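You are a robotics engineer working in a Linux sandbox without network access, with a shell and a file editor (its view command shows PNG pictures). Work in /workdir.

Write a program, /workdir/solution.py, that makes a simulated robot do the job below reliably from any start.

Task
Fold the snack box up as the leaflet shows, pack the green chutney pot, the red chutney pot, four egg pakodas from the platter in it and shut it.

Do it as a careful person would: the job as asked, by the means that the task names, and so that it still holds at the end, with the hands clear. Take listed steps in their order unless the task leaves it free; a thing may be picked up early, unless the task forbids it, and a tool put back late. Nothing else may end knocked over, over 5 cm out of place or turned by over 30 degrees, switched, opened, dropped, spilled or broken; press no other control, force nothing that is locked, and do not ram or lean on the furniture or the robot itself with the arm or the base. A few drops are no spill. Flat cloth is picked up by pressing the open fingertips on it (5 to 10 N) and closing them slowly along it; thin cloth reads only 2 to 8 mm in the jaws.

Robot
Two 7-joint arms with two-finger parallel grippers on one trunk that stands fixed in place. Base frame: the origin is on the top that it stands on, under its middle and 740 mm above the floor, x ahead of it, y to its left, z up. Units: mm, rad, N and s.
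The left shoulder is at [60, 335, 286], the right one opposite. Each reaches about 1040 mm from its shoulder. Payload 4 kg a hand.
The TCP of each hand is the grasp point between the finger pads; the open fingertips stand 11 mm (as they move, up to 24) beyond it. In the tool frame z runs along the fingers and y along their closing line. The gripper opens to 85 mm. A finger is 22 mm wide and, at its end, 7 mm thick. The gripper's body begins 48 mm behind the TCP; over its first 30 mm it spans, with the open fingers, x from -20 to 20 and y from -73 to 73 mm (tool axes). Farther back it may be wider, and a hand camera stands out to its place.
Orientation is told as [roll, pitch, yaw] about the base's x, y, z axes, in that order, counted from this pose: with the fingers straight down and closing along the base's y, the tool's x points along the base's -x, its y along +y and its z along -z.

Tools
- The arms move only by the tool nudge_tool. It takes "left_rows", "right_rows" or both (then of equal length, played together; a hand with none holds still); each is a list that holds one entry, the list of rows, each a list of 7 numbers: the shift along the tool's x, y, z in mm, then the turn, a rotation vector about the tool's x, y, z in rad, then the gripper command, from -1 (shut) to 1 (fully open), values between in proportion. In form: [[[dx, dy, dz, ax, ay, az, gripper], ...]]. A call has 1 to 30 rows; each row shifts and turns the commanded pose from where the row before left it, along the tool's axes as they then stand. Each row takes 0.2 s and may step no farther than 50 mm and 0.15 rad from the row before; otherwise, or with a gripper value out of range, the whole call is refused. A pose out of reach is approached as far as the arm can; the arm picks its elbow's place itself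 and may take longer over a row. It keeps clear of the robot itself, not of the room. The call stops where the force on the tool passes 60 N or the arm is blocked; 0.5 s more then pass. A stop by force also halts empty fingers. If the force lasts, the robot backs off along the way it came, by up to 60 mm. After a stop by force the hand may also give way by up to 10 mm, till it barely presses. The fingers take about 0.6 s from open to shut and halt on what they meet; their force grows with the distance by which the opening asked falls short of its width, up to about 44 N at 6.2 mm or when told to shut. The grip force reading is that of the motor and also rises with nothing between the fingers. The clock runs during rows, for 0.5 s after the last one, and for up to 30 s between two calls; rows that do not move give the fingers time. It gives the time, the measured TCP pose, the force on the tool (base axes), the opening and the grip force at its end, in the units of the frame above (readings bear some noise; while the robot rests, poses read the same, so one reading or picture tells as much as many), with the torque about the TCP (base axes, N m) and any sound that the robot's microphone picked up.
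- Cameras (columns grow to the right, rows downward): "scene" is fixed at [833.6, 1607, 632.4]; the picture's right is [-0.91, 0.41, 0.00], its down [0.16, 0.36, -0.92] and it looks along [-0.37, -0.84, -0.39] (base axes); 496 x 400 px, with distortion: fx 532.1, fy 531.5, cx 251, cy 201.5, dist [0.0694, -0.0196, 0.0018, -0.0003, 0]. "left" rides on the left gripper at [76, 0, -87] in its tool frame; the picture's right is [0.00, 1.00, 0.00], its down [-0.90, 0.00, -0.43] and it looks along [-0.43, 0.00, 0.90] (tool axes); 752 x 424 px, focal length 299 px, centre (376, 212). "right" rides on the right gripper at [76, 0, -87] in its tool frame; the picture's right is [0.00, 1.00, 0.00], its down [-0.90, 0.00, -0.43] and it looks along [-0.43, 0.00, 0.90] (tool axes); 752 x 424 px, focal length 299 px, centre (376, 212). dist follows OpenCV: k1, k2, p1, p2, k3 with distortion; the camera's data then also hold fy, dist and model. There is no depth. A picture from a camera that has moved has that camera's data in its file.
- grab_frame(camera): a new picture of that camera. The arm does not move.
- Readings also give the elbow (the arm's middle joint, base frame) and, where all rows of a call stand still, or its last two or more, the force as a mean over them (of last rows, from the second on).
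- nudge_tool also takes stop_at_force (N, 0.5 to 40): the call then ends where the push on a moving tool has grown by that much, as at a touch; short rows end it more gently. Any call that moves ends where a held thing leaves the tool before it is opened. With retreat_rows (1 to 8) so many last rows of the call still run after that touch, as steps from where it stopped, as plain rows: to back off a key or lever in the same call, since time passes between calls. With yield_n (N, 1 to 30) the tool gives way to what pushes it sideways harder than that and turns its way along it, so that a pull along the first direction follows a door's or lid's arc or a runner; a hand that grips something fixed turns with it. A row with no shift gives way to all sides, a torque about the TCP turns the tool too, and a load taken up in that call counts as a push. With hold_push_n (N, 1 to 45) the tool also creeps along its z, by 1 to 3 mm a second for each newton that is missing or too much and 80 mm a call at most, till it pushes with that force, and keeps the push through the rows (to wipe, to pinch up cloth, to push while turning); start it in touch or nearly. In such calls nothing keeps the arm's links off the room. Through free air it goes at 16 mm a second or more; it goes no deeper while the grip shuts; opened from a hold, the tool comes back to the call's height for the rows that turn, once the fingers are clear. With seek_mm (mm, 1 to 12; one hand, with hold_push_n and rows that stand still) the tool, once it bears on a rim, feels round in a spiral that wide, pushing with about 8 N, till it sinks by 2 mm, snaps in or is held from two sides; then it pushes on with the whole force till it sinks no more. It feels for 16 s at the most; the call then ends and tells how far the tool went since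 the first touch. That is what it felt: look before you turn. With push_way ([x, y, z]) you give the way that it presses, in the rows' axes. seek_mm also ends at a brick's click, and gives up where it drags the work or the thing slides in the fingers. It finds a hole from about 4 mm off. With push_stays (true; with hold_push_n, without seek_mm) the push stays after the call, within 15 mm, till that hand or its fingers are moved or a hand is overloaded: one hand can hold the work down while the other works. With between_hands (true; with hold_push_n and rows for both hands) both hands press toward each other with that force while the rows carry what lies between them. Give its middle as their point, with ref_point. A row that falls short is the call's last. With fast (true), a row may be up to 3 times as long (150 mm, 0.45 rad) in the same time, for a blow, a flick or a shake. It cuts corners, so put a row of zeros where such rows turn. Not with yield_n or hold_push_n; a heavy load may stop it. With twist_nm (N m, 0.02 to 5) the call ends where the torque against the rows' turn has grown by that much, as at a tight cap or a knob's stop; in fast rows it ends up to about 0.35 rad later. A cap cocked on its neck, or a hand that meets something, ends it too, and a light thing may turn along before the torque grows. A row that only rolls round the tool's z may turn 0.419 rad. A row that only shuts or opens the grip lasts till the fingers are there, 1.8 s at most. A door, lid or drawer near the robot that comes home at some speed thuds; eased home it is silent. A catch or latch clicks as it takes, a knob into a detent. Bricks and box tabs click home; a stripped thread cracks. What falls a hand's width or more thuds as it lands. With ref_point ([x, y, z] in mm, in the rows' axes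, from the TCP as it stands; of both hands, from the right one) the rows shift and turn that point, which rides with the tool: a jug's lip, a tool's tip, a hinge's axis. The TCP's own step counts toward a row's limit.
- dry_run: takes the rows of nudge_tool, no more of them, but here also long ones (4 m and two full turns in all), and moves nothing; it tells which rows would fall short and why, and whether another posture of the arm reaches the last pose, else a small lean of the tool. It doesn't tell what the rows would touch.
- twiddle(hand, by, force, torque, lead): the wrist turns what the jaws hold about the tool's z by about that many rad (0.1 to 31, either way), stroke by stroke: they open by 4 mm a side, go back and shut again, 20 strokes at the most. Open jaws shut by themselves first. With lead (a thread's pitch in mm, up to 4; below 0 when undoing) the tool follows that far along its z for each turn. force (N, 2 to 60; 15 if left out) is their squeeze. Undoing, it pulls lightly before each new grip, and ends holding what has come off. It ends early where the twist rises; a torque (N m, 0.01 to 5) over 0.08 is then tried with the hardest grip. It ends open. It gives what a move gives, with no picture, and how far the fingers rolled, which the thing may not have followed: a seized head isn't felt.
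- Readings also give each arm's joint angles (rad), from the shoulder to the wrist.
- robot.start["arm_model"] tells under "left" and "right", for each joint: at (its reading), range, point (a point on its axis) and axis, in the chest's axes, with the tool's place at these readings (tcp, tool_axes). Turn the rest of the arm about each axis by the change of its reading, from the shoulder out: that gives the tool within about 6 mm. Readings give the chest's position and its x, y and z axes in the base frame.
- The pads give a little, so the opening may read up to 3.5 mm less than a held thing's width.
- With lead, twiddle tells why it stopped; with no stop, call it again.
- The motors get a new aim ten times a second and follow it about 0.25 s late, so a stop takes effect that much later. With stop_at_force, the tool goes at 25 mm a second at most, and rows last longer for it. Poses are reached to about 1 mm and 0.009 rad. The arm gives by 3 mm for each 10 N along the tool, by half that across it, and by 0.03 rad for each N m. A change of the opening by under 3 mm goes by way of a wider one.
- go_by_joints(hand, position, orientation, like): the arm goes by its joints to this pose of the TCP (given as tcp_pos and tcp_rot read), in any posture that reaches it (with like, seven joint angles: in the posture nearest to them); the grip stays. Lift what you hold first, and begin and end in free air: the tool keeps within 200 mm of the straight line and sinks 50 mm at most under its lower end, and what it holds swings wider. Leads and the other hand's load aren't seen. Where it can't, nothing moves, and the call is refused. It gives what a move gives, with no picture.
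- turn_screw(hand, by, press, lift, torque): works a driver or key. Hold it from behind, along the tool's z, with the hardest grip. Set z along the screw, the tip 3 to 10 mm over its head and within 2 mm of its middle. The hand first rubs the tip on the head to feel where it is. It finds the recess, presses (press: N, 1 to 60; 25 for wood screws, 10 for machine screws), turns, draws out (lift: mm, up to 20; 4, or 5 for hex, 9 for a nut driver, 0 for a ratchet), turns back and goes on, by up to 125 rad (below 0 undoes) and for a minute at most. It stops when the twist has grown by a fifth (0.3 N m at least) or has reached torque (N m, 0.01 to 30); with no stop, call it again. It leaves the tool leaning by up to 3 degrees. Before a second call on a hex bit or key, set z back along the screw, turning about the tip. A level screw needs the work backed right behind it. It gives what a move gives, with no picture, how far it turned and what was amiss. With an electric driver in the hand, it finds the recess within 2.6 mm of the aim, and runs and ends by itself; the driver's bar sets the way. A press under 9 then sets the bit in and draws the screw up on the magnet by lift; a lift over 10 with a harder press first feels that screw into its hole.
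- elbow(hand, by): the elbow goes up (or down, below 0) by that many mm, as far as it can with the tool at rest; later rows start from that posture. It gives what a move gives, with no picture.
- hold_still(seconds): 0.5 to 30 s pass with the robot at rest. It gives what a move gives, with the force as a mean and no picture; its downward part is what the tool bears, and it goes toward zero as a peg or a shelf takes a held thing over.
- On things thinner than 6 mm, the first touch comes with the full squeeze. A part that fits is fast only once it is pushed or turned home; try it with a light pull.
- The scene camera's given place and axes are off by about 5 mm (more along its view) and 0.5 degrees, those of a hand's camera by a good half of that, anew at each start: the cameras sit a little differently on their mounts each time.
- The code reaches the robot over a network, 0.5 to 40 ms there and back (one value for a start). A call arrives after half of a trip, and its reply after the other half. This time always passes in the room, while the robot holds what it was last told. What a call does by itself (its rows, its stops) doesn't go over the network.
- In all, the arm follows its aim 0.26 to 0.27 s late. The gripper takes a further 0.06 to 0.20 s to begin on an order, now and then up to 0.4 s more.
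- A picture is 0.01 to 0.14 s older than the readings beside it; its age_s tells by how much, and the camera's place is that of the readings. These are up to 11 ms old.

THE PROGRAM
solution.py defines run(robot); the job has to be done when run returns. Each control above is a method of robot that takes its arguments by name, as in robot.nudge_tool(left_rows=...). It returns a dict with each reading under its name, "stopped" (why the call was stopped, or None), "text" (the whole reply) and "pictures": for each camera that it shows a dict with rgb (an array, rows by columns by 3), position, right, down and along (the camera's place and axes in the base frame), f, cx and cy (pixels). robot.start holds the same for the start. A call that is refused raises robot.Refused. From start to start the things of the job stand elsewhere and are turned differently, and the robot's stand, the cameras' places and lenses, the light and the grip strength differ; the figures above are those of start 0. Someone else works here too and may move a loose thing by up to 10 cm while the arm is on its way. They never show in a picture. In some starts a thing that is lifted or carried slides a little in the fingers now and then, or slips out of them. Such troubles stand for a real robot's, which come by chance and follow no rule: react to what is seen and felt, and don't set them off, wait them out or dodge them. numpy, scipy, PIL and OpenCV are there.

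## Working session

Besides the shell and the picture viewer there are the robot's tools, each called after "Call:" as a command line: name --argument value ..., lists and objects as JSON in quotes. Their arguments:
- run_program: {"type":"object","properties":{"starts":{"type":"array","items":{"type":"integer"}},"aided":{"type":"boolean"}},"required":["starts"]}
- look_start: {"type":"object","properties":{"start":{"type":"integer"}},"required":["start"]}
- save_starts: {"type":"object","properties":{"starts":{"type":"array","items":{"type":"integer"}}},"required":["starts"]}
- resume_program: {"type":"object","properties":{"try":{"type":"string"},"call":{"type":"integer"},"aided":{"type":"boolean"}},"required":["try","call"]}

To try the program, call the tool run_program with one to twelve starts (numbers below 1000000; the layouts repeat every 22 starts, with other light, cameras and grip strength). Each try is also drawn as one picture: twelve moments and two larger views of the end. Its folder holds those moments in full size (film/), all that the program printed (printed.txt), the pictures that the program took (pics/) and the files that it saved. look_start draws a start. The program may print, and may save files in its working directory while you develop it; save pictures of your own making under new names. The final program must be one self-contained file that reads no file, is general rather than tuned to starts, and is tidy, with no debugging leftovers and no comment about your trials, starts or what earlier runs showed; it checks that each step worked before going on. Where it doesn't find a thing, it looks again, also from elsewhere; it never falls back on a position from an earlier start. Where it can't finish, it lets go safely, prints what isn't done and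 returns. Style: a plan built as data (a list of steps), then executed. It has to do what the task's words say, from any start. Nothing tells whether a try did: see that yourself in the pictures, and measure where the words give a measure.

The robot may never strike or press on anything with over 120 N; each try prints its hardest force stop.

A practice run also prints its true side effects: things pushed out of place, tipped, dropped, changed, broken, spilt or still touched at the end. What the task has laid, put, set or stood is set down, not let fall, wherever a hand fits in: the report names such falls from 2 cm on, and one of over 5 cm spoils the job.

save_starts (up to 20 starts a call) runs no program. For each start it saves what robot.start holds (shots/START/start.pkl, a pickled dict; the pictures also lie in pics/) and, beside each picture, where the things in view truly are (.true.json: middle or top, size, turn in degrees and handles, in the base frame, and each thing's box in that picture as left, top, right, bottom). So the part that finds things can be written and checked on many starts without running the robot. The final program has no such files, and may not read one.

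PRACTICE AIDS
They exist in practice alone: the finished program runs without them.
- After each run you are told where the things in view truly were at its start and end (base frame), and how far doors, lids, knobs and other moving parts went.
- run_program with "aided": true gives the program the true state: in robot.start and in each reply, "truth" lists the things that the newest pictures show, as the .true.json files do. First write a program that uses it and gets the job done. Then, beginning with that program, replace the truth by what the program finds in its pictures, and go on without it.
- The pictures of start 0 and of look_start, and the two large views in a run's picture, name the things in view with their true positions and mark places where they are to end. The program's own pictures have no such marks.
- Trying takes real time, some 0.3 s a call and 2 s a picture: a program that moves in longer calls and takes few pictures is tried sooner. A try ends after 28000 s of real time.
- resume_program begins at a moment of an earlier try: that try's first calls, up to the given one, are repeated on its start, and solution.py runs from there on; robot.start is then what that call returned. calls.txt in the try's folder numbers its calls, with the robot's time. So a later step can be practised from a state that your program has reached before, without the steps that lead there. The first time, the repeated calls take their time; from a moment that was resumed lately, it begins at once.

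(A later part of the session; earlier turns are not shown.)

Call:
resume_program --try "031_start8" --call 117 --aided true

```text
start 8: the program ran to its end; ended at 287 s after 26 calls; force stops 0; side effects: wj box inner is still touched; picture: runs/033_start8/film.png
truly, at the start (base frame, mm): snack box middle [266.0, 394.0, 2.0], turned 112.0 degrees; green chutney pot middle [663.0, 569.0, 26.0], turned -129.0 degrees; snack box inside top [264.0, 394.0, 3.0], turned 112.0 degrees; red chutney pot middle [614.0, 508.0, 26.0], turned -129.0 degrees; egg pakoda middle [490.0, 610.0, 25.0], turned 121.0 degrees; egg pakoda middle [598.0, 622.0, 25.0], turned -169.0 degrees; egg pakoda middle [540.0, 670.0, 25.0], turned 51.0 degrees; egg pakoda middle [549.0, 562.0, 25.0], turned -99.0 degrees; snack box right front ear middle [334.0, 542.0, 2.0], turned to -0.0 degrees (shut 90.0, open 0.0); platter middle [578.0, 588.0, 6.0], turned -129.0 degrees; snack box inner wall middle [431.0, 459.0, 2.0], turned to -0.0 degrees (shut 90.0, open 0.0); snack box wall top middle [403.0, 449.0, 2.0], turned to -0.0 degrees (shut 90.0, open 0.0); snack box front wall middle [376.0, 438.0, 2.0], turned to -0.0 degrees (shut 90.0, open 0.0); snack box right side middle [224.0, 499.0, 2.0], turned to 0.0 degrees (shut 90.0, open 0.0); snack box left front ear middle [416.0, 332.0, 2.0], turned to -0.0 degrees (shut 90.0, open 0.0); snack box leaflet middle [442.0, 99.0, 133.0], turned -145.0 degrees
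truly, at the end (base frame, mm): snack box middle [270.0, 383.0, 2.0], turned 113.0 degrees; green chutney pot middle [663.0, 569.0, 26.0], turned -129.0 degrees; snack box inside top [269.0, 383.0, 3.0], turned 113.0 degrees; red chutney pot middle [614.0, 508.0, 26.0], turned -129.0 degrees; egg pakoda middle [490.0, 610.0, 25.0], turned 121.0 degrees; egg pakoda middle [598.0, 622.0, 25.0], turned -169.0 degrees; egg pakoda middle [540.0, 670.0, 25.0], turned 51.0 degrees; egg pakoda middle [549.0, 562.0, 25.0], turned -99.0 degrees; snack box wall top middle [354.0, 419.0, 57.0], turned to 47.9 degrees (shut 90.0, open 0.0); snack box inner wall middle [341.0, 413.0, 36.0], turned to 106.8 degrees (shut 90.0, open 0.0); snack box front wall middle [356.0, 419.0, 28.0], turned to 88.0 degrees (shut 90.0, open 0.0); snack box right front ear middle [330.0, 470.0, 27.0], turned to 89.6 degrees (shut 90.0, open 0.0); snack box left side middle [304.0, 304.0, 28.0], turned to 91.6 degrees (shut 90.0, open 0.0); snack box right side middle [237.0, 462.0, 28.0], turned to 91.6 degrees (shut 90.0, open 0.0); snack box back wall middle [161.0, 337.0, 2.0], turned to -0.0 degrees (shut 90.0, open 0.0); snack box left back ear middle [211.0, 243.0, 29.0], turned to -43.2 degrees (shut 90.0, open 0.0)
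truly, parts that move: snack box right front ear turns from 90 (shut) to 0 (open) degrees: -0 at the start, -0 to 90 on the way, 89.6 at the end; snack box inner wall turns from 90 (shut) to 0 (open) degrees: -0 at the start, -0 to 124.2 on the way, 106.8 at the end; snack box wall top turns from 90 (shut) to 0 (open) degrees: -0 at the start, -0 to 69.8 on the way, 47.9 at the end; snack box front wall turns from 90 (shut) to 0 (open) degrees: -0 at the start, -0 to 90.5 on the way, 88 at the end; snack box right side turns from 90 (shut) to 0 (open) degrees: 0 at the start, 0 to 91.9 on the way, 91.6 at the end; snack box left front ear turns from 90 (shut) to 0 (open) degrees: -0 at the start, -0 to 90 on the way, 89.6 at the end; snack box left side turns from 90 (shut) to 0 (open) degrees: 87.9 at the start, 87.9 to 91.9 on the way, 91.6 at the end; snack box left back ear turns from 90 (shut) to 0 (open) degrees: -43.3 at the start, -43.3 to -43.2 on the way, -43.2 at the end
#118 t256 | R -25,-48,9 F-0,-0,1 w50 de10 stopped in row 3 (right hand): the held thing left the tool; the commanded pose is now the measured 
#119 t257 | R -28,-48,80 F-1,1,-0 w50 de12 
#120 t258 | L 160,1,87 F0,1,1 w44 de97 | R -26,-25,77 F-1,0,-1 w50 de36 
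#121 t259 | R -28,-24,8 F1,-1,3 w50 de37 
#122 t261 | R -27,-24,8 F-2,3,24 w51 de38 
#123 t265 | L 86,-1,26 F2,-1,0 w12 de78 | R -27,-24,8 F-2,2,26 w51 de36 stopped in row 17 (left hand): the held thing left the tool; the commanded pose is now the measured 
#124 t266 | L 86,-1,25 F-1,-1,5 w12 de80 | R -27,-24,8 F-2,3,25 w51 de36 
#125 t267 | R -27,-27,11 F2,-1,1 w50 de38 stopped in row 3 (right hand): the held thing left the tool; the commanded pose is now the measured 
#126 t268 | R -27,-26,83 F-0,-0,-0 w50 de38 
#127 t269 | R 86,-69,78 F-0,0,1 w0 de32 
#128 t270 | R 87,-66,66 F0,-0,3 w0 de35 
#129 t272 | R 87,-67,64 F-3,4,26 w0 de38 
    fw=89.6 wt=69.8 iw=106.0 lw=91.6 rw=91.6 lfe=89.6 rfe=89.6
#131 t273 | L 88,0,25 F3,-1,-0 w10 de82 | R 87,-65,64 F-6,4,31 w0 de39 
    fw=90.0 wt=69.6 iw=110.5 lw=91.6 rw=91.6 lfe=89.6 rfe=89.6
#133 t275 | R 87,-66,65 F-2,-0,2 w0 de41 stopped in row 5 (right hand): the arm was blocked; the commanded pose is now the measured one stops so far: 1
    fw=90.0 wt=69.1 iw=110.9 lw=91.6 rw=91.6 lfe=89.6 rfe=89.6
#135 t276 | L 88,-0,25 F-2,0,-0 w13 de83 | R 88,-66,65 F1,0,2 w0 de41  stops so far: 1
#136 t278 | L 88,-0,25 F-0,-0,-0 w13 de82 | R 88,-66,65 F1,-0,4 w0 de41  stops so far: 1
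    fw=89.6 wt=61.0 iw=110.8 lw=91.6 rw=91.6 lfe=89.6 rfe=89.6
#138 t284 | L 87,0,25 F2,1,0 w9 de80 | R 87,-66,65 F-1,-1,4 w0 de40  stops so far: 1
    fw=90.4 wt=61.1 iw=118.5 lw=91.6 rw=91.6 lfe=90.0 rfe=90.0
#140 t284 | R 86,-67,84 F1,-0,-1 w0 de32  stops so far: 1
#141 t286 | L 87,0,26 F-0,-0,1 w30 de79  stops so far: 1
#142 t287 | L 87,0,26 F-2,-0,1 w30 de79 | R 86,-67,84 F-1,0,0 w0 de32  stops so far: 1
    fw=88.0 wt=47.9 iw=106.8 lw=91.6 rw=91.6 lfe=89.6 rfe=89.6
```

```bash
cd /workdir; ls; ls dev dev/parts; wc -l dev/parts/*.py dev/*.py; cat solution.py; ls runs 2>/dev/null | tail -20
```

```text
dev
pics
runs
shots
solution.py
start0
dev:
__pycache__
aid.py
base.py
blank.png
box.png
kin.py
leaf0.png
leaf1.png
leaf2.png
leaf3.png
leaf4.png
leaf5.png
lib.py
log.sh
ov.py
parts
s1.py
s2.py
s3.py
scenes0.png
scenes1.png
sheet.png
sheet.py
showlog.py
t1.py
t2.py
t3.py
top0.png
top1.png

dev/parts:
a_model.py
b_strokes.py
c_motion.py
e_job.py
  299 dev/parts/a_model.py
  245 dev/parts/b_strokes.py
  162 dev/parts/c_motion.py
  150 dev/parts/e_job.py
   91 dev/aid.py
  112 dev/base.py
   36 dev/kin.py
   25 dev/lib.py
   21 dev/ov.py
   17 dev/s1.py
   17 dev/s2.py
   27 dev/s3.py
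   17 dev/sheet.py
    9 dev/showlog.py
   29 dev/t1.py
   27 dev/t2.py
    4 dev/t3.py
 1288 total
exec(open('/workdir/dev/aid.py').read())
def run(robot):
    j,spy=start_job(robot,8); restore(j,'031_start8',117); a=j.arms; spy.mute=1
    f,p=j.roll_front(); peek(j,'scene'); brief(j)
    a.follow({f:[a.aim[f]]*3},{f:0}); peek(j,'scene'); brief(j)
    a.press(p,44); peek(j,'scene'); brief(j)
    a.follow({f:[a.aim[f]]*3},{f:13}); a.wait(0.5); peek(j,'scene'); brief(j)
    a.follow({f:[a.aim[f]]*3},{f:0}); peek(j,'scene'); brief(j)
    j.let_go()
    a.follow({f:[a.aim[f]]*3},{f:30}); a.wait(0.5); peek(j,'scene'); brief(j)
013_start4
014_start4
016_start8
017_start8
018_start8
019_start8
020_start8
021_start8
022_start8
023_start8
024_start8
025_start8
026_start8
027_start8
028_start8
029_start8
030_start8
031_start8
032_start8
033_start8
```

```bash
cd /workdir; cat dev/parts/a_model.py
```

```text
"""Folds the snack box, packs two chutney pots and four pakodas in it and shuts it.

Lengths are in mm and angles in degrees unless a name says otherwise. The box frame has its origin under the
middle of the box's floor, u toward the front wall, v toward the right wall and z up.
"""
import re
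from dataclasses import dataclass, field, replace
from itertools import product

import cv2
import numpy as np
from scipy import ndimage, optimize
from scipy.spatial import ConvexHull
from scipy.spatial.transform import Rotation

HANDS = ('left', 'right')
U, V, UP = np.eye(3)


class Trouble(Exception):
    """A step could not be done."""


def other(hand):
    return 'right' if hand == 'left' else 'left'


def sin(deg):
    return np.sin(np.radians(deg))


def cos(deg):
    return np.cos(np.radians(deg))


def unit(vector):
    return np.asarray(vector, float) / np.linalg.norm(vector, axis=-1, keepdims=True)


def level(azimuth):
    return np.array([cos(azimuth), sin(azimuth), 0.0])


def wrap(deg):
    return (deg + 180) % 360 - 180


def turn(axis, deg):
    return Rotation.from_rotvec(np.radians(deg) * unit(axis)).as_matrix()


def tool_axes(z, x):
    """The tool's axes with the fingers along z and the camera as near to the side x as can be."""
    z = unit(z)
    x = unit(x - z * (z @ x))
    return np.column_stack([x, np.cross(z, x), z])


def pose(position, axes=np.eye(3)):
    matrix = np.eye(4)
    matrix[:3, :3], matrix[:3, 3] = axes, position
    return matrix


def flat_pose(x, y, heading):
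    return pose([x, y, 0], turn(UP, heading))


def heading_of(matrix):
    return np.degrees(np.arctan2(matrix[1, 0], matrix[0, 0]))


def shifted(matrix, shift):
    return pose(shift) @ matrix


def carry(matrix, points):
    """Points [..., n, 3] given in the frames matrix [..., 4, 4], told in the outer frame."""
    return points @ np.swapaxes(matrix[..., :3, :3], -1, -2) + matrix[..., None, :3, 3]


# ---------------------------------------------------------------- the blank

CARD = 3.2


@dataclass(frozen=True)
class Panel:
    parent: str
    hinge: np.ndarray       # middle of the crease, on the flat blank
    out: np.ndarray         # the way from the crease across the panel
    width: float
    outline: np.ndarray     # corners at half the card's thickness


def make_panels():
    def panel(parent, hinge, out, outline):
        outline = np.array([[u, v, CARD / 2] for u, v in outline])
        hinge = np.array([*hinge, CARD / 2])
        return Panel(parent, hinge, out, ((outline - hinge) @ out).max(), outline)

    def strip(parent, start, end, half_start, half_end):
        corners = [(start, -half_start), (end, -half_end), (end, half_end), (start, half_start)]
        return panel(parent, (start, 0), np.sign(end - start) * U, corners)

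    panels = {'floor': strip('', -91.4, 91.4, 86.5, 86.5),
              'front wall': strip('floor', 91.4, 144.5, 86.5, 86.5),
              'wall top': strip('front wall', 144.5, 151.3, 82.5, 82.5),
              'inner wall': strip('wall top', 151.3, 201, 82, 80.5),
              'back wall': strip('floor', -91.4, -145, 86.5, 86.5),
              'lid': strip('back wall', -145, -317, 81.5, 81.5),
              'lid flap': strip('lid', -317, -362, 75, 66)}
    wall = [(-88, 86.5), (88, 86.5), (88, 139.5), (-88, 139.5)]
    ear = [(88, 88.5), (147, 88.5), (147, 128), (128, 137.5), (88, 137.5)]
    wing = [(-151, 81.5), (-155, 95), (-165, 108), (-180, 119), (-200, 126.5), (-293, 126.5), (-310, 81.5)]
    for side, sv in (('left', -1), ('right', 1)):
        panels[f'{side} wall'] = panel('floor', (0, 86.5 * sv), sv * V, [(u, v * sv) for u, v in wall])
        panels[f'{side} wing'] = panel('lid', (-246, 81.5 * sv), sv * V, [(u, v * sv) for u, v in wing])
        for end, su in (('front', 1), ('back', -1)):
            corners = [(u * su, v * sv) for u, v in ear]
            panels[f'{side} {end} ear'] = panel(f'{side} wall', (88 * su, 113 * sv), su * U, corners)
    return panels


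PANELS = make_panels()


def panel_frames(angles):
    """For each panel, the move that takes it from the flat blank to where the crease angles put it."""
    frames = {'floor': np.eye(4)}
    for name, panel in PANELS.items():
        if panel.parent:
            axes = turn(np.cross(panel.out, UP), angles.get(name, 0))
            frames[name] = frames[panel.parent] @ pose(panel.hinge - axes @ panel.hinge, axes)
    return frames


def family(name):
    """A panel and all that hang on it."""
    return {name}.union(*(family(child) for child, panel in PANELS.items() if panel.parent == name))


def card_gap(centres, radii, angles, skip=()):
    """The least gap between spheres [..., n] in the box frame and the panels that stand off the table."""
    gap = np.full(centres.shape[:-2], 99.0)
    for name, frame in panel_frames(angles).items():
        outline = PANELS[name].outline
        if name not in skip and carry(frame, outline)[:, 2].max() > 8:
            local = carry(np.linalg.inv(frame), centres)
            distance = np.linalg.norm(local - np.clip(local, outline.min(0), outline.max(0)), axis=-1)
            gap = np.minimum(gap, (distance - radii).min(-1) - CARD / 2)
    return gap


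def rim_points(angles, step=25):
    """Points along the edges of all panels, in the box frame."""
    points = []
    for name, frame in panel_frames(angles).items():
        corners = carry(frame, PANELS[name].outline)
        for start, end in zip(corners, np.roll(corners, -1, 0)):
            points.append(np.linspace(start, end, int(np.linalg.norm(end - start) / step) + 1, endpoint=False))
    return np.vstack(points)


# ---------------------------------------------------------------- the robot

SHOULDER = {'left': np.array([60.0, 330, 286]), 'right': np.array([60.0, -330, 286])}
JOINT_SIGNS = {'left': np.array([-1, 1, 1, 1, 1, 1, 1]), 'right': np.array([1, 1, -1, 1, -1, 1, -1])}
ELBOW_SWIVEL = {'left': 0.0, 'right': 0.0}     # how far each arm keeps its elbow from the top
UPPER_ARM, FOREARM, WRIST = 420.8, 314.4, 309.5
FULL_OPENING = 85.0
FINGER_HALF_WIDTH, FINGER_THICKNESS = 11.0, 7.0
GIVE_ALONG, GIVE_ACROSS = 0.3, 0.62     # mm that the fingertip gives for each newton
HALF_TURN = np.diag([-1.0, -1, 1])
ARM_RADII = np.array([58.0, 58, 62, 52, 52])
HAND_RADII = np.array([11.0, 13, 18, 22, 20] * 2 + [42, 42, 30, 22, 48, 46, 58])
STAND = np.array([[x, y, z, r] for x, y, z, r in
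                  [(0, 0, 25, 52), (42, 0, 60, 36), (-60, 0, 60, 42), (-130, 0, 860, 85)]
                  + [(-0.22 * z, 0, z, 38) for z in range(120, 800, 60)]
                  + [(60, y, z, 50) for y in (-330, 330) for z in (20, 70, 120, 170)]
                  + [(60, y, z, 66) for y in (-330, 330) for z in (230, 286)]], float)


def fingertip(opening):
    """How far the fingertips stand beyond the TCP."""
    return np.sqrt(57.06 ** 2 - (opening / 2 - 6.5) ** 2) - 33.36


def hand_spheres(opening):
    """Centres, in the tool frame, of the spheres of HAND_RADII: fingers, body, camera and wrist."""
    half, tip = opening / 2, fingertip(opening)
    finger = [(half + 3, tip - 11), (half + 6, tip - 32), (half + 17, tip - 52), (40 + half / 4, -66),
              (half / 2 + 8, -38)]
    return np.array([(0, side * y, z) for side in (-1, 1) for y, z in finger]
                    + [(0, 0, -85), (0, 0, -125), (78, 0, -97), (48, 0, -122), (0, 0, -178), (0, 0, -240),
                       (0, 0, -WRIST)], float)


def yaw_pitch(yaw, pitch):
    cy, sy, cp, sp = np.cos(yaw), np.sin(yaw), np.cos(pitch), np.sin(pitch)
    rows = [cy * cp, -sy, cy * sp, sy * cp, cy, sy * sp, -sp, 0 * sp, cp]
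    return np.stack(rows, -1).reshape(*np.shape(yaw), 3, 3)


def arm_plane(hand, swing, rise):
    """Axes with z from the shoulder to the wrist and the elbow toward -x."""
    return yaw_pitch(swing, np.pi / 2 - rise) @ turn(UP, ELBOW_SWIVEL[hand])


def elbow_angles(span):
    """The angles (rad) that the upper arm and the forearm make with the line from shoulder to wrist."""
    span = np.clip(span, 120, UPPER_ARM + FOREARM - 0.1)
    return (np.arccos((span ** 2 + UPPER_ARM ** 2 - FOREARM ** 2) / (2 * span * UPPER_ARM)),
            np.arccos((span ** 2 + FOREARM ** 2 - UPPER_ARM ** 2) / (2 * span * FOREARM)))


def posture_for(hand, tool):
    """The wrist's swing, rise and span from the shoulder and its three joint angles (rad, mm) at the tool poses,
    and the room in mm that is left to the arm's limits."""
    wrist = tool[..., :3, 3] - WRIST * tool[..., :3, 2] - SHOULDER[hand]
    span, out = np.linalg.norm(wrist, axis=-1), np.linalg.norm(wrist[..., :2], axis=-1)
    swing, rise = np.arctan2(wrist[..., 1], wrist[..., 0]), np.arctan2(wrist[..., 2], out)
    forearm = arm_plane(hand, swing, rise) @ yaw_pitch(0 * span, elbow_angles(span)[1])
    rest = np.swapaxes(forearm, -1, -2) @ tool[..., :3, :3] @ HALF_TURN
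    twist = np.arctan2(rest[..., 1, 2], rest[..., 0, 2])
    bend = np.arccos(np.clip(rest[..., 2, 2], -1, 1))
    roll = np.arctan2(rest[..., 2, 1], -rest[..., 2, 0])
    spare = np.min([2.9 - abs(swing), 2.5 - abs(twist), bend - 0.15, 2.0 - bend, 2.9 - abs(roll)], 0)
    room = np.min([span - 250, 726 - span, out - 200, 150 * spare], 0)
    return np.stack([swing, rise, span, twist, bend, roll], -1), room


def tool_for(hand, posture):
    swing, rise, span, twist, bend, roll = np.moveaxis(posture, -1, 0)
    plane = arm_plane(hand, swing, rise)
    forearm = plane @ yaw_pitch(0 * span, elbow_angles(span)[1])
    axes = forearm @ yaw_pitch(twist, bend) @ yaw_pitch(roll, 0 * roll) @ HALF_TURN
    tool = np.zeros((*np.shape(swing), 4, 4))
    tool[..., :3, :3], tool[..., 3, 3] = axes, 1
    tool[..., :3, 3] = SHOULDER[hand] + span[..., None] * plane[..., 2] + WRIST * axes[..., 2]
    return tool


def arm_spheres(hand, posture):
    """Centres of the spheres of ARM_RADII, along the upper arm and the forearm."""
    plane, span = arm_plane(hand, posture[..., 0], posture[..., 1]), posture[..., 2:3]
    angle = elbow_angles(span)[0]
    elbow = UPPER_ARM * (np.cos(angle) * plane[..., 2] - np.sin(angle) * plane[..., 0])
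    forearm = span * plane[..., 2] - elbow
    return SHOULDER[hand] + np.stack([0.36 * elbow, 0.68 * elbow, elbow, elbow + 0.35 * forearm,
                                      elbow + 0.68 * forearm], -2)


def sphere_gap(first, first_radii, second, second_radii):
    """The least gap between two sets of spheres [..., n, 3] and [..., m, 3]."""
    squares = ((first ** 2).sum(-1)[..., :, None] + (second ** 2).sum(-1)[..., None, :]
               - 2 * first @ np.swapaxes(second, -1, -2))
    return (np.sqrt(np.maximum(squares, 0)) - np.reshape(first_radii, (-1, 1)) - second_radii).min((-1, -2))


# ---------------------------------------------------------------- the things around the box

PLATTER = np.array([82.5, 125.0, 12.0])     # half width, half length, height
FOOD_HEIGHT = 27.0
LEAFLET = np.array([210.0, 96.5, 265.0])    # half length, half depth, height; its face leans back by 30 degrees
HEADROOM = 745.0                            # shelves may hang this low on the leaflet's side of the table


@dataclass
class Room:
    leaflet: np.ndarray
    platter: np.ndarray
    table: np.ndarray = None    # half planes that bound a part of the table known to be there

    def loose_gap(self, centres, radii):
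        """The least gap between spheres and the leaflet or the platter with its food."""
        x, y, z = np.moveaxis(carry(np.linalg.inv(self.leaflet), centres), -1, 0)
        face = z * sin(30) - (y + LEAFLET[1]) * cos(30)
        section = np.max([face, y - LEAFLET[1], z - LEAFLET[2]], 0)
        ends = abs(x) - LEAFLET[0]
        leaflet = np.where((section > 0) & (ends > 0), np.hypot(section, ends), np.maximum(section, ends))
        beyond = abs(carry(np.linalg.inv(self.platter), centres)) - PLATTER - FOOD_HEIGHT * UP
        platter = np.linalg.norm(np.maximum(beyond, 0), axis=-1) + np.minimum(beyond.max(-1), 0)
        return (np.minimum(leaflet, platter) - radii).min(-1)

    def freedom(self, hand, tool, spheres):
        """The room, in mm, that an arm has at these tool poses, and the centres of all its spheres."""
        posture, room = posture_for(hand, tool)
        grip, arm = carry(tool, spheres), arm_spheres(hand, posture)
        whole, radii = np.concatenate([grip, arm], -2), np.r_[HAND_RADII, ARM_RADII]
        depth = carry(np.linalg.inv(self.leaflet), arm)[..., 1]
        overhead = np.maximum(HEADROOM - ARM_RADII - arm[..., 2], -200 - depth).min(-1)
        room = np.min([room, overhead, self.loose_gap(whole, radii) - 8,
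                       sphere_gap(grip, HAND_RADII, STAND[:, :3], STAND[:, 3]) - 10], 0)
        return room, whole

    def on_table(self, points):
        """How far the outermost of the points lies inside the known table."""
        return -(points[..., :2] @ self.table[:, :2].T + self.table[:, 2]).max((-1, -2))
```

```bash
cd /workdir; cat dev/parts/b_strokes.py
```

```text
# ---------------------------------------------------------------- strokes: hand paths in the box frame

STRUT_FORCE = 17.0      # push along a flat flap that lets friction lift its edge
HOLD_OPENING = 50.0
HOVER = 72.0            # fingertip height that clears the standing walls


def leaning(lean, azimuth, camera):
    """Tool axes with the wrist leant toward an azimuth and the camera toward the way given."""
    return tool_axes(-cos(lean) * UP - sin(lean) * level(azimuth), camera)


def tip_reach(axes, way, opening=0.0):
    """How far the corners of the fingertips stand out from their middle along a way."""
    return FINGER_HALF_WIDTH * abs(axes[:, 0] @ way) + (opening / 2 + FINGER_THICKNESS) * abs(axes[:, 1] @ way)


def tip_pose(tip, axes, opening=0.0):
    """The tool pose that puts the middle of the fingertips at a point."""
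    return pose(tip - fingertip(opening) * axes[:, 2], axes)


def give(axes, force):
    """How far beyond the fingertip's place the aim has to lie for it to push with a force."""
    along = axes[:, 2] * (axes[:, 2] @ force)
    return GIVE_ALONG * along + GIVE_ACROSS * (force - along)


def corner_path(panel, along, axes, corners):
    """Poses that lead the shut fingers' inner lower corner through (distance from the crease, height) pairs."""
    origin = panel.hinge * [1, 1, 0] + along * np.cross(panel.out, UP)
    offset = tip_reach(axes, panel.out) * panel.out + tip_reach(axes, UP) * UP
    return np.array([tip_pose(origin + d * panel.out + z * UP + offset, axes) for d, z in corners])


def lifting_corners(width, until, force=STRUT_FORCE, step=4.0):
    """The fingers come down beside a flat flap, bear on its edge and take it up by friction."""
    corners = [(width + 7, 30), (width + 7, 10), (width + 7, -1), (width + 2, -2), (width - 0.3 * force, -3.5)]
    for angle in np.arange(0, until + 0.1, step):
        corners.append(((width - GIVE_ACROSS * force) * cos(angle),
                        (width - GIVE_ALONG * force) * sin(angle) - 0.18 * force * cos(angle)))
    return corners


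def face_corner(radius, angle):
    """A point on the outer face of a flap that stands at an angle."""
    return radius * cos(angle) + CARD / 2 * sin(angle), CARD / 2 + radius * sin(angle) - CARD / 2 * cos(angle)


def folding_corners(width, start, until):
    """Lifts a flap if it lies flat, bends it over by its outer face to an angle and lets it spring back."""
    radius = width - 12
    if start < 30:
        corners = lifting_corners(width, 48)
        corners += [(width * cos(angle) - 4, height * radius) for angle, height in ((58, 0.82), (68, 0.86), (79, 0.93))]
    else:
        outside = width * cos(min(start, 90)) + 14
        corners = [(outside, width + 8), (outside, 0.6 * width * sin(start)), (6, 0.9 * radius)]
    corners += [face_corner(radius, angle) for angle in np.linspace(90, until, 9)]
    corners += [face_corner(radius, angle) for angle in np.linspace(until, 75, 5)[1:]]
    return corners + [(radius * cos(75) + 8, HOVER)]


@dataclass
class Choices:
    """Ways to do one hand's part of a stroke."""
    paths: np.ndarray       # [way, moment, 4, 4]
    openings: np.ndarray    # [moment]
    costs: np.ndarray
    along: np.ndarray = None
    keys: np.ndarray = field(init=False)
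    spheres: np.ndarray = field(init=False)

    def __post_init__(self):
        moments = np.unique(np.linspace(0, len(self.openings) - 1, 10).round().astype(int))
        self.keys = self.paths[:, moments]
        self.spheres = np.array([hand_spheres(opening) for opening in self.openings[moments]])

    def only(self, keep):
        return Choices(self.paths[keep], self.openings, self.costs[keep],
                       None if self.along is None else self.along[keep])

    def clear_of(self, states, skip=()):
        """The ways that keep the hand off the standing panels."""
        centres = carry(self.keys, self.spheres)
        gap = np.min([card_gap(centres, HAND_RADII, angles, skip).min(-1) for angles in states], 0)
        return self.only((gap > 3) & ((centres[..., 10:, 2] - HAND_RADII[10:]).min((-1, -2)) > 12))


def flap_choices(name, corners, places):
    """The shut fingers work on a flap with their narrow side; the hand may lean along the crease only."""
    panel = PANELS[name]
    crease = np.cross(panel.out, UP)
    paths, costs, spots = [], [], []
    for along, lean, side in product(places, (0, -12, 12, -24, 24, -34, 34), (1, -1)):
        axes = tool_axes(-cos(lean) * UP - sin(lean) * crease, side * panel.out)
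        paths.append(corner_path(panel, along, axes, corners))
        costs.append(0.15 * abs(lean) + 0.03 * abs(along))
        spots.append(panel.hinge @ crease + along)
    return Choices(np.array(paths), np.zeros(len(corners)), np.array(costs), np.array(spots))


def ear_choices(name, angles, until, upright):
    """The fingers pinch an ear and turn it in. They keep its wall at the angle upright meanwhile, since the
    ear's lower edge would jam on the card below if the wall leant inward."""
    wall, start = PANELS[name].parent, angles.get(name, 0)
    su, sv = np.sign(PANELS[name].hinge[:2])
    #           wall angle, ear angle, rise, opening
    moments = [(angles[wall], start, rise, opening) for rise, opening in ((40, 36), (15, 36), (0, 36), (0, 36), (0, 0),
                                                                          (0, 0), (0, 0))]
    moments += [(upright, angle, 0, 0) for angle in np.linspace(start, until, int(until - start) // 8 + 2)]
    moments += [(upright, until - 25, 0, 0), (89, until - 50, 0, 0), (89, 80, 0, 0), (89, 80, 0, 24), (89, 80, 12, 24),
                (89, 80, 42, 24)]
    frames = [shifted(panel_frames({wall: tilt, name: angle})[name], rise * UP) for tilt, angle, rise, _ in moments]
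    paths, costs = [], []
    for lean, side in product((0, -12, 12, -24, 24), (1, -1)):
        axes = tool_axes(-cos(lean) * sv * V - sin(lean) * U, side * U)
        paths.append(frames @ tip_pose([122 * su, 128 * sv, CARD / 2] + 12 * axes[:, 2], axes))
        costs.append(0.25 * abs(lean))
    return Choices(np.array(paths), np.array([moment[3] for moment in moments], float), np.array(costs))


def roll_choices():
    """The outer finger takes the front wall upright while the inner one rolls the inner wall down and in."""
    #          u and z of the outer fingertip, opening, tilt outward
    moments = [(180, 52, 44, 30), (160, 50, 44, 30), (145, 49, 44, 30), (130, 47, 44, 30), (115, 45, 44, 30),
               (102, 43, 44, 30), (93, 42, 44, 30), (92, 42, 41, 22), (92, 42, 38, 14), (92, 41, 35, 6),
               (92, 38, 32, 0), (92, 34, 28, 0), (92, 30, 24, 0), (92, 27, 20, 0), (92, 25, 16, 0), (93, 24, 12, 0),
               (93, 24, 12, 0)]
    paths, costs = [], []
    for v, lean, side in product((0, -25, 25, -48, 48), (0, -12, 12, -24, 24), (1, -1)):
        path = []
        for u, z, opening, tilt in moments:
            axes = turn(V, tilt) @ tool_axes(-cos(lean) * UP - sin(lean) * V, side * V)
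            middle = [u, v, z + FINGER_HALF_WIDTH * abs(sin(lean))] + turn(V, tilt) @ -U * opening / 2
            path.append(tip_pose(middle, axes, opening))
        paths.append(path)
        costs.append(0.2 * abs(lean))
    return Choices(np.array(paths), np.array([moment[2] for moment in moments], float), np.array(costs))


def seating_choices():
    """The shut fingers press on the top of the rolled front wall, with their lower edge across it."""
    paths, costs = [], []
    for v, lean, camera in product((-68, -50, -30, 30, 50, 68), (0, -12, 12, -22, 22, -32, 32), (U, -U, V, -V)):
        axes = tool_axes(-cos(lean) * UP - sin(lean) * V, camera)
        paths.append([tip_pose([87, v, 60 + tip_reach(axes, UP)], axes)])
        costs.append(0.2 * abs(lean) + 3 * abs(camera @ V))
    return Choices(np.array(paths), np.zeros(1), np.array(costs))


def pinch_choices(spots, across, depth=26.0):
    """The fingers pinch an upright wall from above at one of some spots on its top edge."""
    along = np.cross(across, UP)
    paths, costs = [], []
    for spot, lean, side in product(spots, (0, -12, 12, -24, 24, -34, 34), (1, -1)):
        axes = tool_axes(-cos(lean) * UP - sin(lean) * along, side * along)
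        paths.append([tip_pose(spot + rise * UP + depth * axes[:, 2], axes) for rise in (depth + 18, 0)])
        costs.append(0.15 * abs(lean))
    return Choices(np.array(paths), np.array([36.0, 36.0]), np.array(costs))


def holding_choices(name='floor'):
    """Both fingertips press a panel on the table."""
    outline = PANELS[name].outline
    middle, half = outline.mean(0), np.ptp(outline, axis=0) / 2
    stances = [leaning(0, 0, level(camera)) for camera in range(0, 360, 45)]
    stances += [leaning(lean, azimuth, side * level(azimuth))
                for lean, azimuth, side in product((15, 28), range(0, 360, 30), (1, -1))]
    paths, costs = [], []
    for du, dv, axes in product((-54, -27, 0, 27, 54), (-50, -25, 0, 25, 50), stances):
        if all(abs(d) + tip_reach(axes, way, HOLD_OPENING) < half @ way - 9 for d, way in ((du, U), (dv, V))):
            tip = middle + [du, dv, CARD / 2 + tip_reach(axes, UP)]
            paths.append([tip_pose(tip, axes, HOLD_OPENING)])
            costs.append(0.15 * np.degrees(np.arccos(min(1, -axes[2, 2]))))
    return Choices(np.array(paths), np.array([HOLD_OPENING]), np.array(costs))


# ---------------------------------------------------------------- who does a stroke, and how

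ENOUGH_ROOM = 22.0
BODY_RADII = np.r_[HAND_RADII, ARM_RADII]


@dataclass
class Pick:
    score: float
    room: float
    hand: str
    work: int
    hold: int = None


class Stroke:
    """One hand's work on the box, with the other hand holding a panel down if one is named."""

    def __init__(self, work, hold=None, force=0.0, line=None, peak=None, dwell=0.0, hands=HANDS, rest=None):
        self.work, self.hold, self.force, self.peak, self.dwell, self.hands = work, hold, force, peak, dwell, hands
        if hold:
            self.shared = slice(rest, None)
            worker = carry(self.work.keys, self.work.spheres)[:, self.shared, 3:]
            holder = carry(self.hold.keys, self.hold.spheres)[:, 0, 3:]
            radii = HAND_RADII[3:]
            self.apart = np.array([sphere_gap(way.reshape(-1, 3), np.tile(radii, len(way)), holder, radii)
                                   for way in worker]) - 8
            self.costs = self.work.costs[:, None] + self.hold.costs
            if line is not None:
                tips = carry(hold.keys[:, 0], fingertip(hold.openings[0]) * UP[None])[:, 0]
                offset = abs(self.work.along[:, None] - tips @ line)
                self.apart = np.where(offset < 32, self.apart, -99)
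                self.costs = self.costs + 0.15 * offset

    def best(self, room, place, extra=None, beat=-np.inf):
        """The best choice of hands and stances with the box at a place, if its score beats the one given.
        extra(hand, tools) adds a cost for getting to the first poses."""
        found = None
        for hand in self.hands:
            tools = place @ self.work.keys
            free, body = room.freedom(hand, tools, self.work.spheres)
            free = np.minimum(free.min(-1), ENOUGH_ROOM)
            costs = extra(hand, tools[:, 0]) if extra else 0 * free
            if (free - self.work.costs - costs).max(initial=-np.inf) <= beat:
                continue
            if self.hold is None:
                scores = free - self.work.costs - costs
                work = int(scores.argmax())
                found, beat = Pick(scores[work], free[work], hand, work), scores[work]
                continue
            tools = place @ self.hold.keys
            hold_free, hold_body = room.freedom(other(hand), tools, self.hold.spheres)
            costs = self.costs + costs[:, None] + (extra(other(hand), tools[:, 0]) if extra else 0)
            free = np.minimum(np.minimum(free[:, None], hold_free[:, 0]), self.apart)
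            scores = free - costs + 3 * np.minimum(free, 0)
            order = np.argsort(-scores, axis=None)[:400]
            for work, hold in zip(*np.unravel_index(order, scores.shape)):
                if scores[work, hold] <= beat:
                    break
                gap = min(free[work, hold],
                          sphere_gap(body[work, self.shared], BODY_RADII, hold_body[hold], BODY_RADII).min() - 8)
                score = gap - costs[work, hold] + 3 * min(gap, 0)
                if score > beat:
                    found, beat = Pick(score, gap, hand, work, hold), score
        return found
```

```bash
cd /workdir; cat dev/parts/c_motion.py
```

```text
# ---------------------------------------------------------------- moving the arms

DOWN_POSE = np.diag([-1.0, 1, -1])


class Arms:
    """Sends rows to the robot and keeps track of what each hand was last told."""

    def __init__(self, robot):
        self.robot = robot
        self.reading = dict(robot.start)
        self.aim = {hand: self.tool(hand) for hand in HANDS}
        self.opening = {hand: min(self.reading[f'{hand}_opening'], FULL_OPENING) for hand in HANDS}
        self.pressing = {}

    def tool(self, hand):
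        axes = Rotation.from_euler('xyz', self.reading[f'{hand}_tcp_rot']).as_matrix() @ DOWN_POSE
        return pose(self.reading[f'{hand}_tcp_pos'], axes)

    def force(self, hand):
        return np.array(self.reading[f'{hand}_ft_force'])

    def width(self, hand):
        return self.reading[f'{hand}_opening']

    def note(self, reply):
        self.reading.update(reply)
        return reply

    def play(self, paths, openings=None, stride=40.0, swing=0.14, carrying=False, **options):
        """Leads the hands through equally many poses each; returns why the robot stopped, if it did. Card that
        comes off the fingers ends the move only if something is being carried."""
        count = len(next(iter(paths.values())))
        openings = {hand: np.broadcast_to((openings or {}).get(hand, self.opening[hand]), count) for hand in paths}
        moment, hitches = 0, 0
        while moment < count:
            rows, aims, moments = self.make_rows(paths, openings, moment, stride, swing)
            reply = self.note(self.robot.nudge_tool(**{f'{hand}_rows': [rows[hand]] for hand in paths}, **options))
            stopped = reply['stopped']
            for hand in paths:
                self.aim[hand] = self.tool(hand) if stopped else aims[hand]
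                self.opening[hand] = (rows[hand][-1][6] + 1) / 2 * FULL_OPENING
            if not stopped:
                moment = moments[-1]
            elif 'left the tool' in stopped and not carrying and hitches < 6:
                moment, hitches = moments[int(re.search(r'row (\d+)', stopped).group(1)) - 1], hitches + 1
            else:
                return stopped
        return None

    def make_rows(self, paths, openings, moment, stride, swing):
        """One call's rows from a moment of the paths on, the aims they end at and the moment due at each row."""
        rows, aims, moments = {hand: [] for hand in paths}, {hand: self.aim[hand] for hand in paths}, [moment]
        while moment < len(next(iter(paths.values()))) and len(moments) <= 30:
            steps = {hand: np.linalg.inv(aims[hand]) @ path[moment] for hand, path in paths.items()}
            turns = {hand: Rotation.from_matrix(step[:3, :3]).as_rotvec() for hand, step in steps.items()}
            parts = 1 + int(max(max(np.linalg.norm(steps[hand][:3, 3]) / stride, np.linalg.norm(turns[hand]) / swing)
                                for hand in paths))
            for hand in paths:
                shift, twist = steps[hand][:3, 3] / parts, turns[hand] / parts
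                grip = float(2 * openings[hand][moment] / FULL_OPENING - 1)
                rows[hand].append([*shift.tolist(), *twist.tolist(), grip])
                aims[hand] = aims[hand] @ pose(shift, Rotation.from_rotvec(twist).as_matrix())
            moment += parts == 1
            moments.append(moment)
        return rows, aims, moments

    def follow(self, paths, openings=None, **options):
        stopped = self.play(paths, openings, **options)
        if stopped:
            raise Trouble(f'the arm stopped: {stopped}')

    def press(self, hand, force):
        """Presses straight down and keeps the push up till the hand is moved."""
        axes = self.tool(hand)[:3, :3]
        row = [0.0] * 6 + [2 * self.opening[hand] / FULL_OPENING - 1]
        self.note(self.robot.nudge_tool(**{f'{hand}_rows': [[row] * 5]}, hold_push_n=float(force), push_stays=True,
                                        push_way=(axes.T @ unit(give(axes, -UP))).tolist()))

    def wait(self, seconds):
        self.note(self.robot.hold_still(seconds=float(seconds)))

    def settle(self):
        """Takes the poses that free hands have reached as their aims."""
        for hand in HANDS:
            if hand not in self.pressing:
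                self.aim[hand] = self.tool(hand)

    def raise_elbow(self, hand, tool):
        """Goes to a pose by the joints, into the elbow-up posture that the planning assumes. An upper arm that
        starts bent backward stays so, since it might meet a shelf on its way through the upright."""
        now = self.reading[f'{hand}_joint angles']
        backward = now[1] < 0
        ELBOW_SWIVEL[hand] = 78.0 * np.sign(now[2]) * JOINT_SIGNS[hand][2] * -1 if backward else 0.0
        posture = posture_for(hand, tool)[0]
        elbow = arm_spheres(hand, posture)[2] - SHOULDER[hand]
        swing, lift = np.arctan2(elbow[1], elbow[0]), np.arccos(elbow[2] / UPPER_ARM)
        like = np.r_[swing, lift, 0, sum(elbow_angles(posture[2])), posture[3:]] * JOINT_SIGNS[hand]
        if backward:
            like[:3] = like[0] + np.copysign(np.pi, now[0]), -lift, np.copysign(1.75, now[2])
        angles = Rotation.from_matrix(tool[:3, :3] @ DOWN_POSE).as_euler('xyz')
        self.note(self.robot.go_by_joints(hand=hand, position=tool[:3, 3].tolist(), orientation=angles.tolist(),
                                          like=like.tolist()))
        self.settle()


def travel_time(hand, start, tools):
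    """A rough time in s from one pose to others."""
    change = abs(posture_for(hand, tools)[0] - posture_for(hand, start)[0])
    return (change * [2, 2, 0.004, 1, 1, 0.8]).max(-1)


def plan_route(room, box, angles, starts, goals, openings, rng):
    """Paths for both hands from their starts to their goals that keep clear of everything."""
    to_box = np.linalg.inv(box)
    moving = [hand for hand in HANDS if hand in goals]

    def gaps(tools):
        bodies, found = [], []
        for hand in HANDS:
            free, body = room.freedom(hand, tools[hand], hand_spheres(openings[hand]))
            bodies.append(body)
            if hand in moving:
                found += [free, card_gap(carry(to_box, body), BODY_RADII, angles) - 4,
                          (body[..., 2] - BODY_RADII).min(-1) - 20]
        return np.array([*found, sphere_gap(bodies[0], BODY_RADII, bodies[1], BODY_RADII) - 8])

    def through(stations):
        tools = {hand: [] for hand in HANDS}
        for start, end in zip(stations, stations[1:]):
            ends = {hand: posture_for(hand, np.array([start[hand], end[hand]]))[0] for hand in HANDS}
            count = int(max(max(travel_time(hand, start[hand], end[hand]) / 0.2,
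                                np.linalg.norm(end[hand][:3, 3] - start[hand][:3, 3]) / 55) for hand in HANDS)) + 1
            for hand in HANDS:
                tools[hand] += list(tool_for(hand, np.linspace(*ends[hand], 2 * count + 1)[1:]))
        return {hand: np.array(path) for hand, path in tools.items()}

    goals = {**starts, **goals}
    needed = np.minimum(gaps({hand: np.array([starts[hand], goals[hand]]) for hand in HANDS}).min(-1) - 3, 0)
    routes = []
    for attempt in range(400):
        if routes and attempt > routes[0][0] + 12:
            break
        size = min(attempt / 40, 1) + 0.3
        stations = [starts]
        offsets = {hand: size * np.r_[rng.normal(0, 80, 2), rng.uniform(0, 200)] for hand in moving}
        for part in [(), (0.5,), (0, 1)][0 if attempt == 0 else 1 + attempt % 2]:
            station = dict(starts)
            for hand in moving:
                ends = posture_for(hand, np.array([starts[hand], goals[hand]]))[0]
                station[hand] = shifted(tool_for(hand, ends[0] + part * (ends[1] - ends[0])), offsets[hand])
            stations.append(station)
        tools = through([*stations, goals])
        if (gaps(tools).min(-1) >= needed).all():
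            routes.append((attempt, {hand: tools[hand][1::2] for hand in moving}))
            if attempt == 0:
                break
    if not routes:
        raise Trouble('no free way for the hands')
    return min((route for _, route in routes), key=lambda route: len(route[moving[0]]))
```

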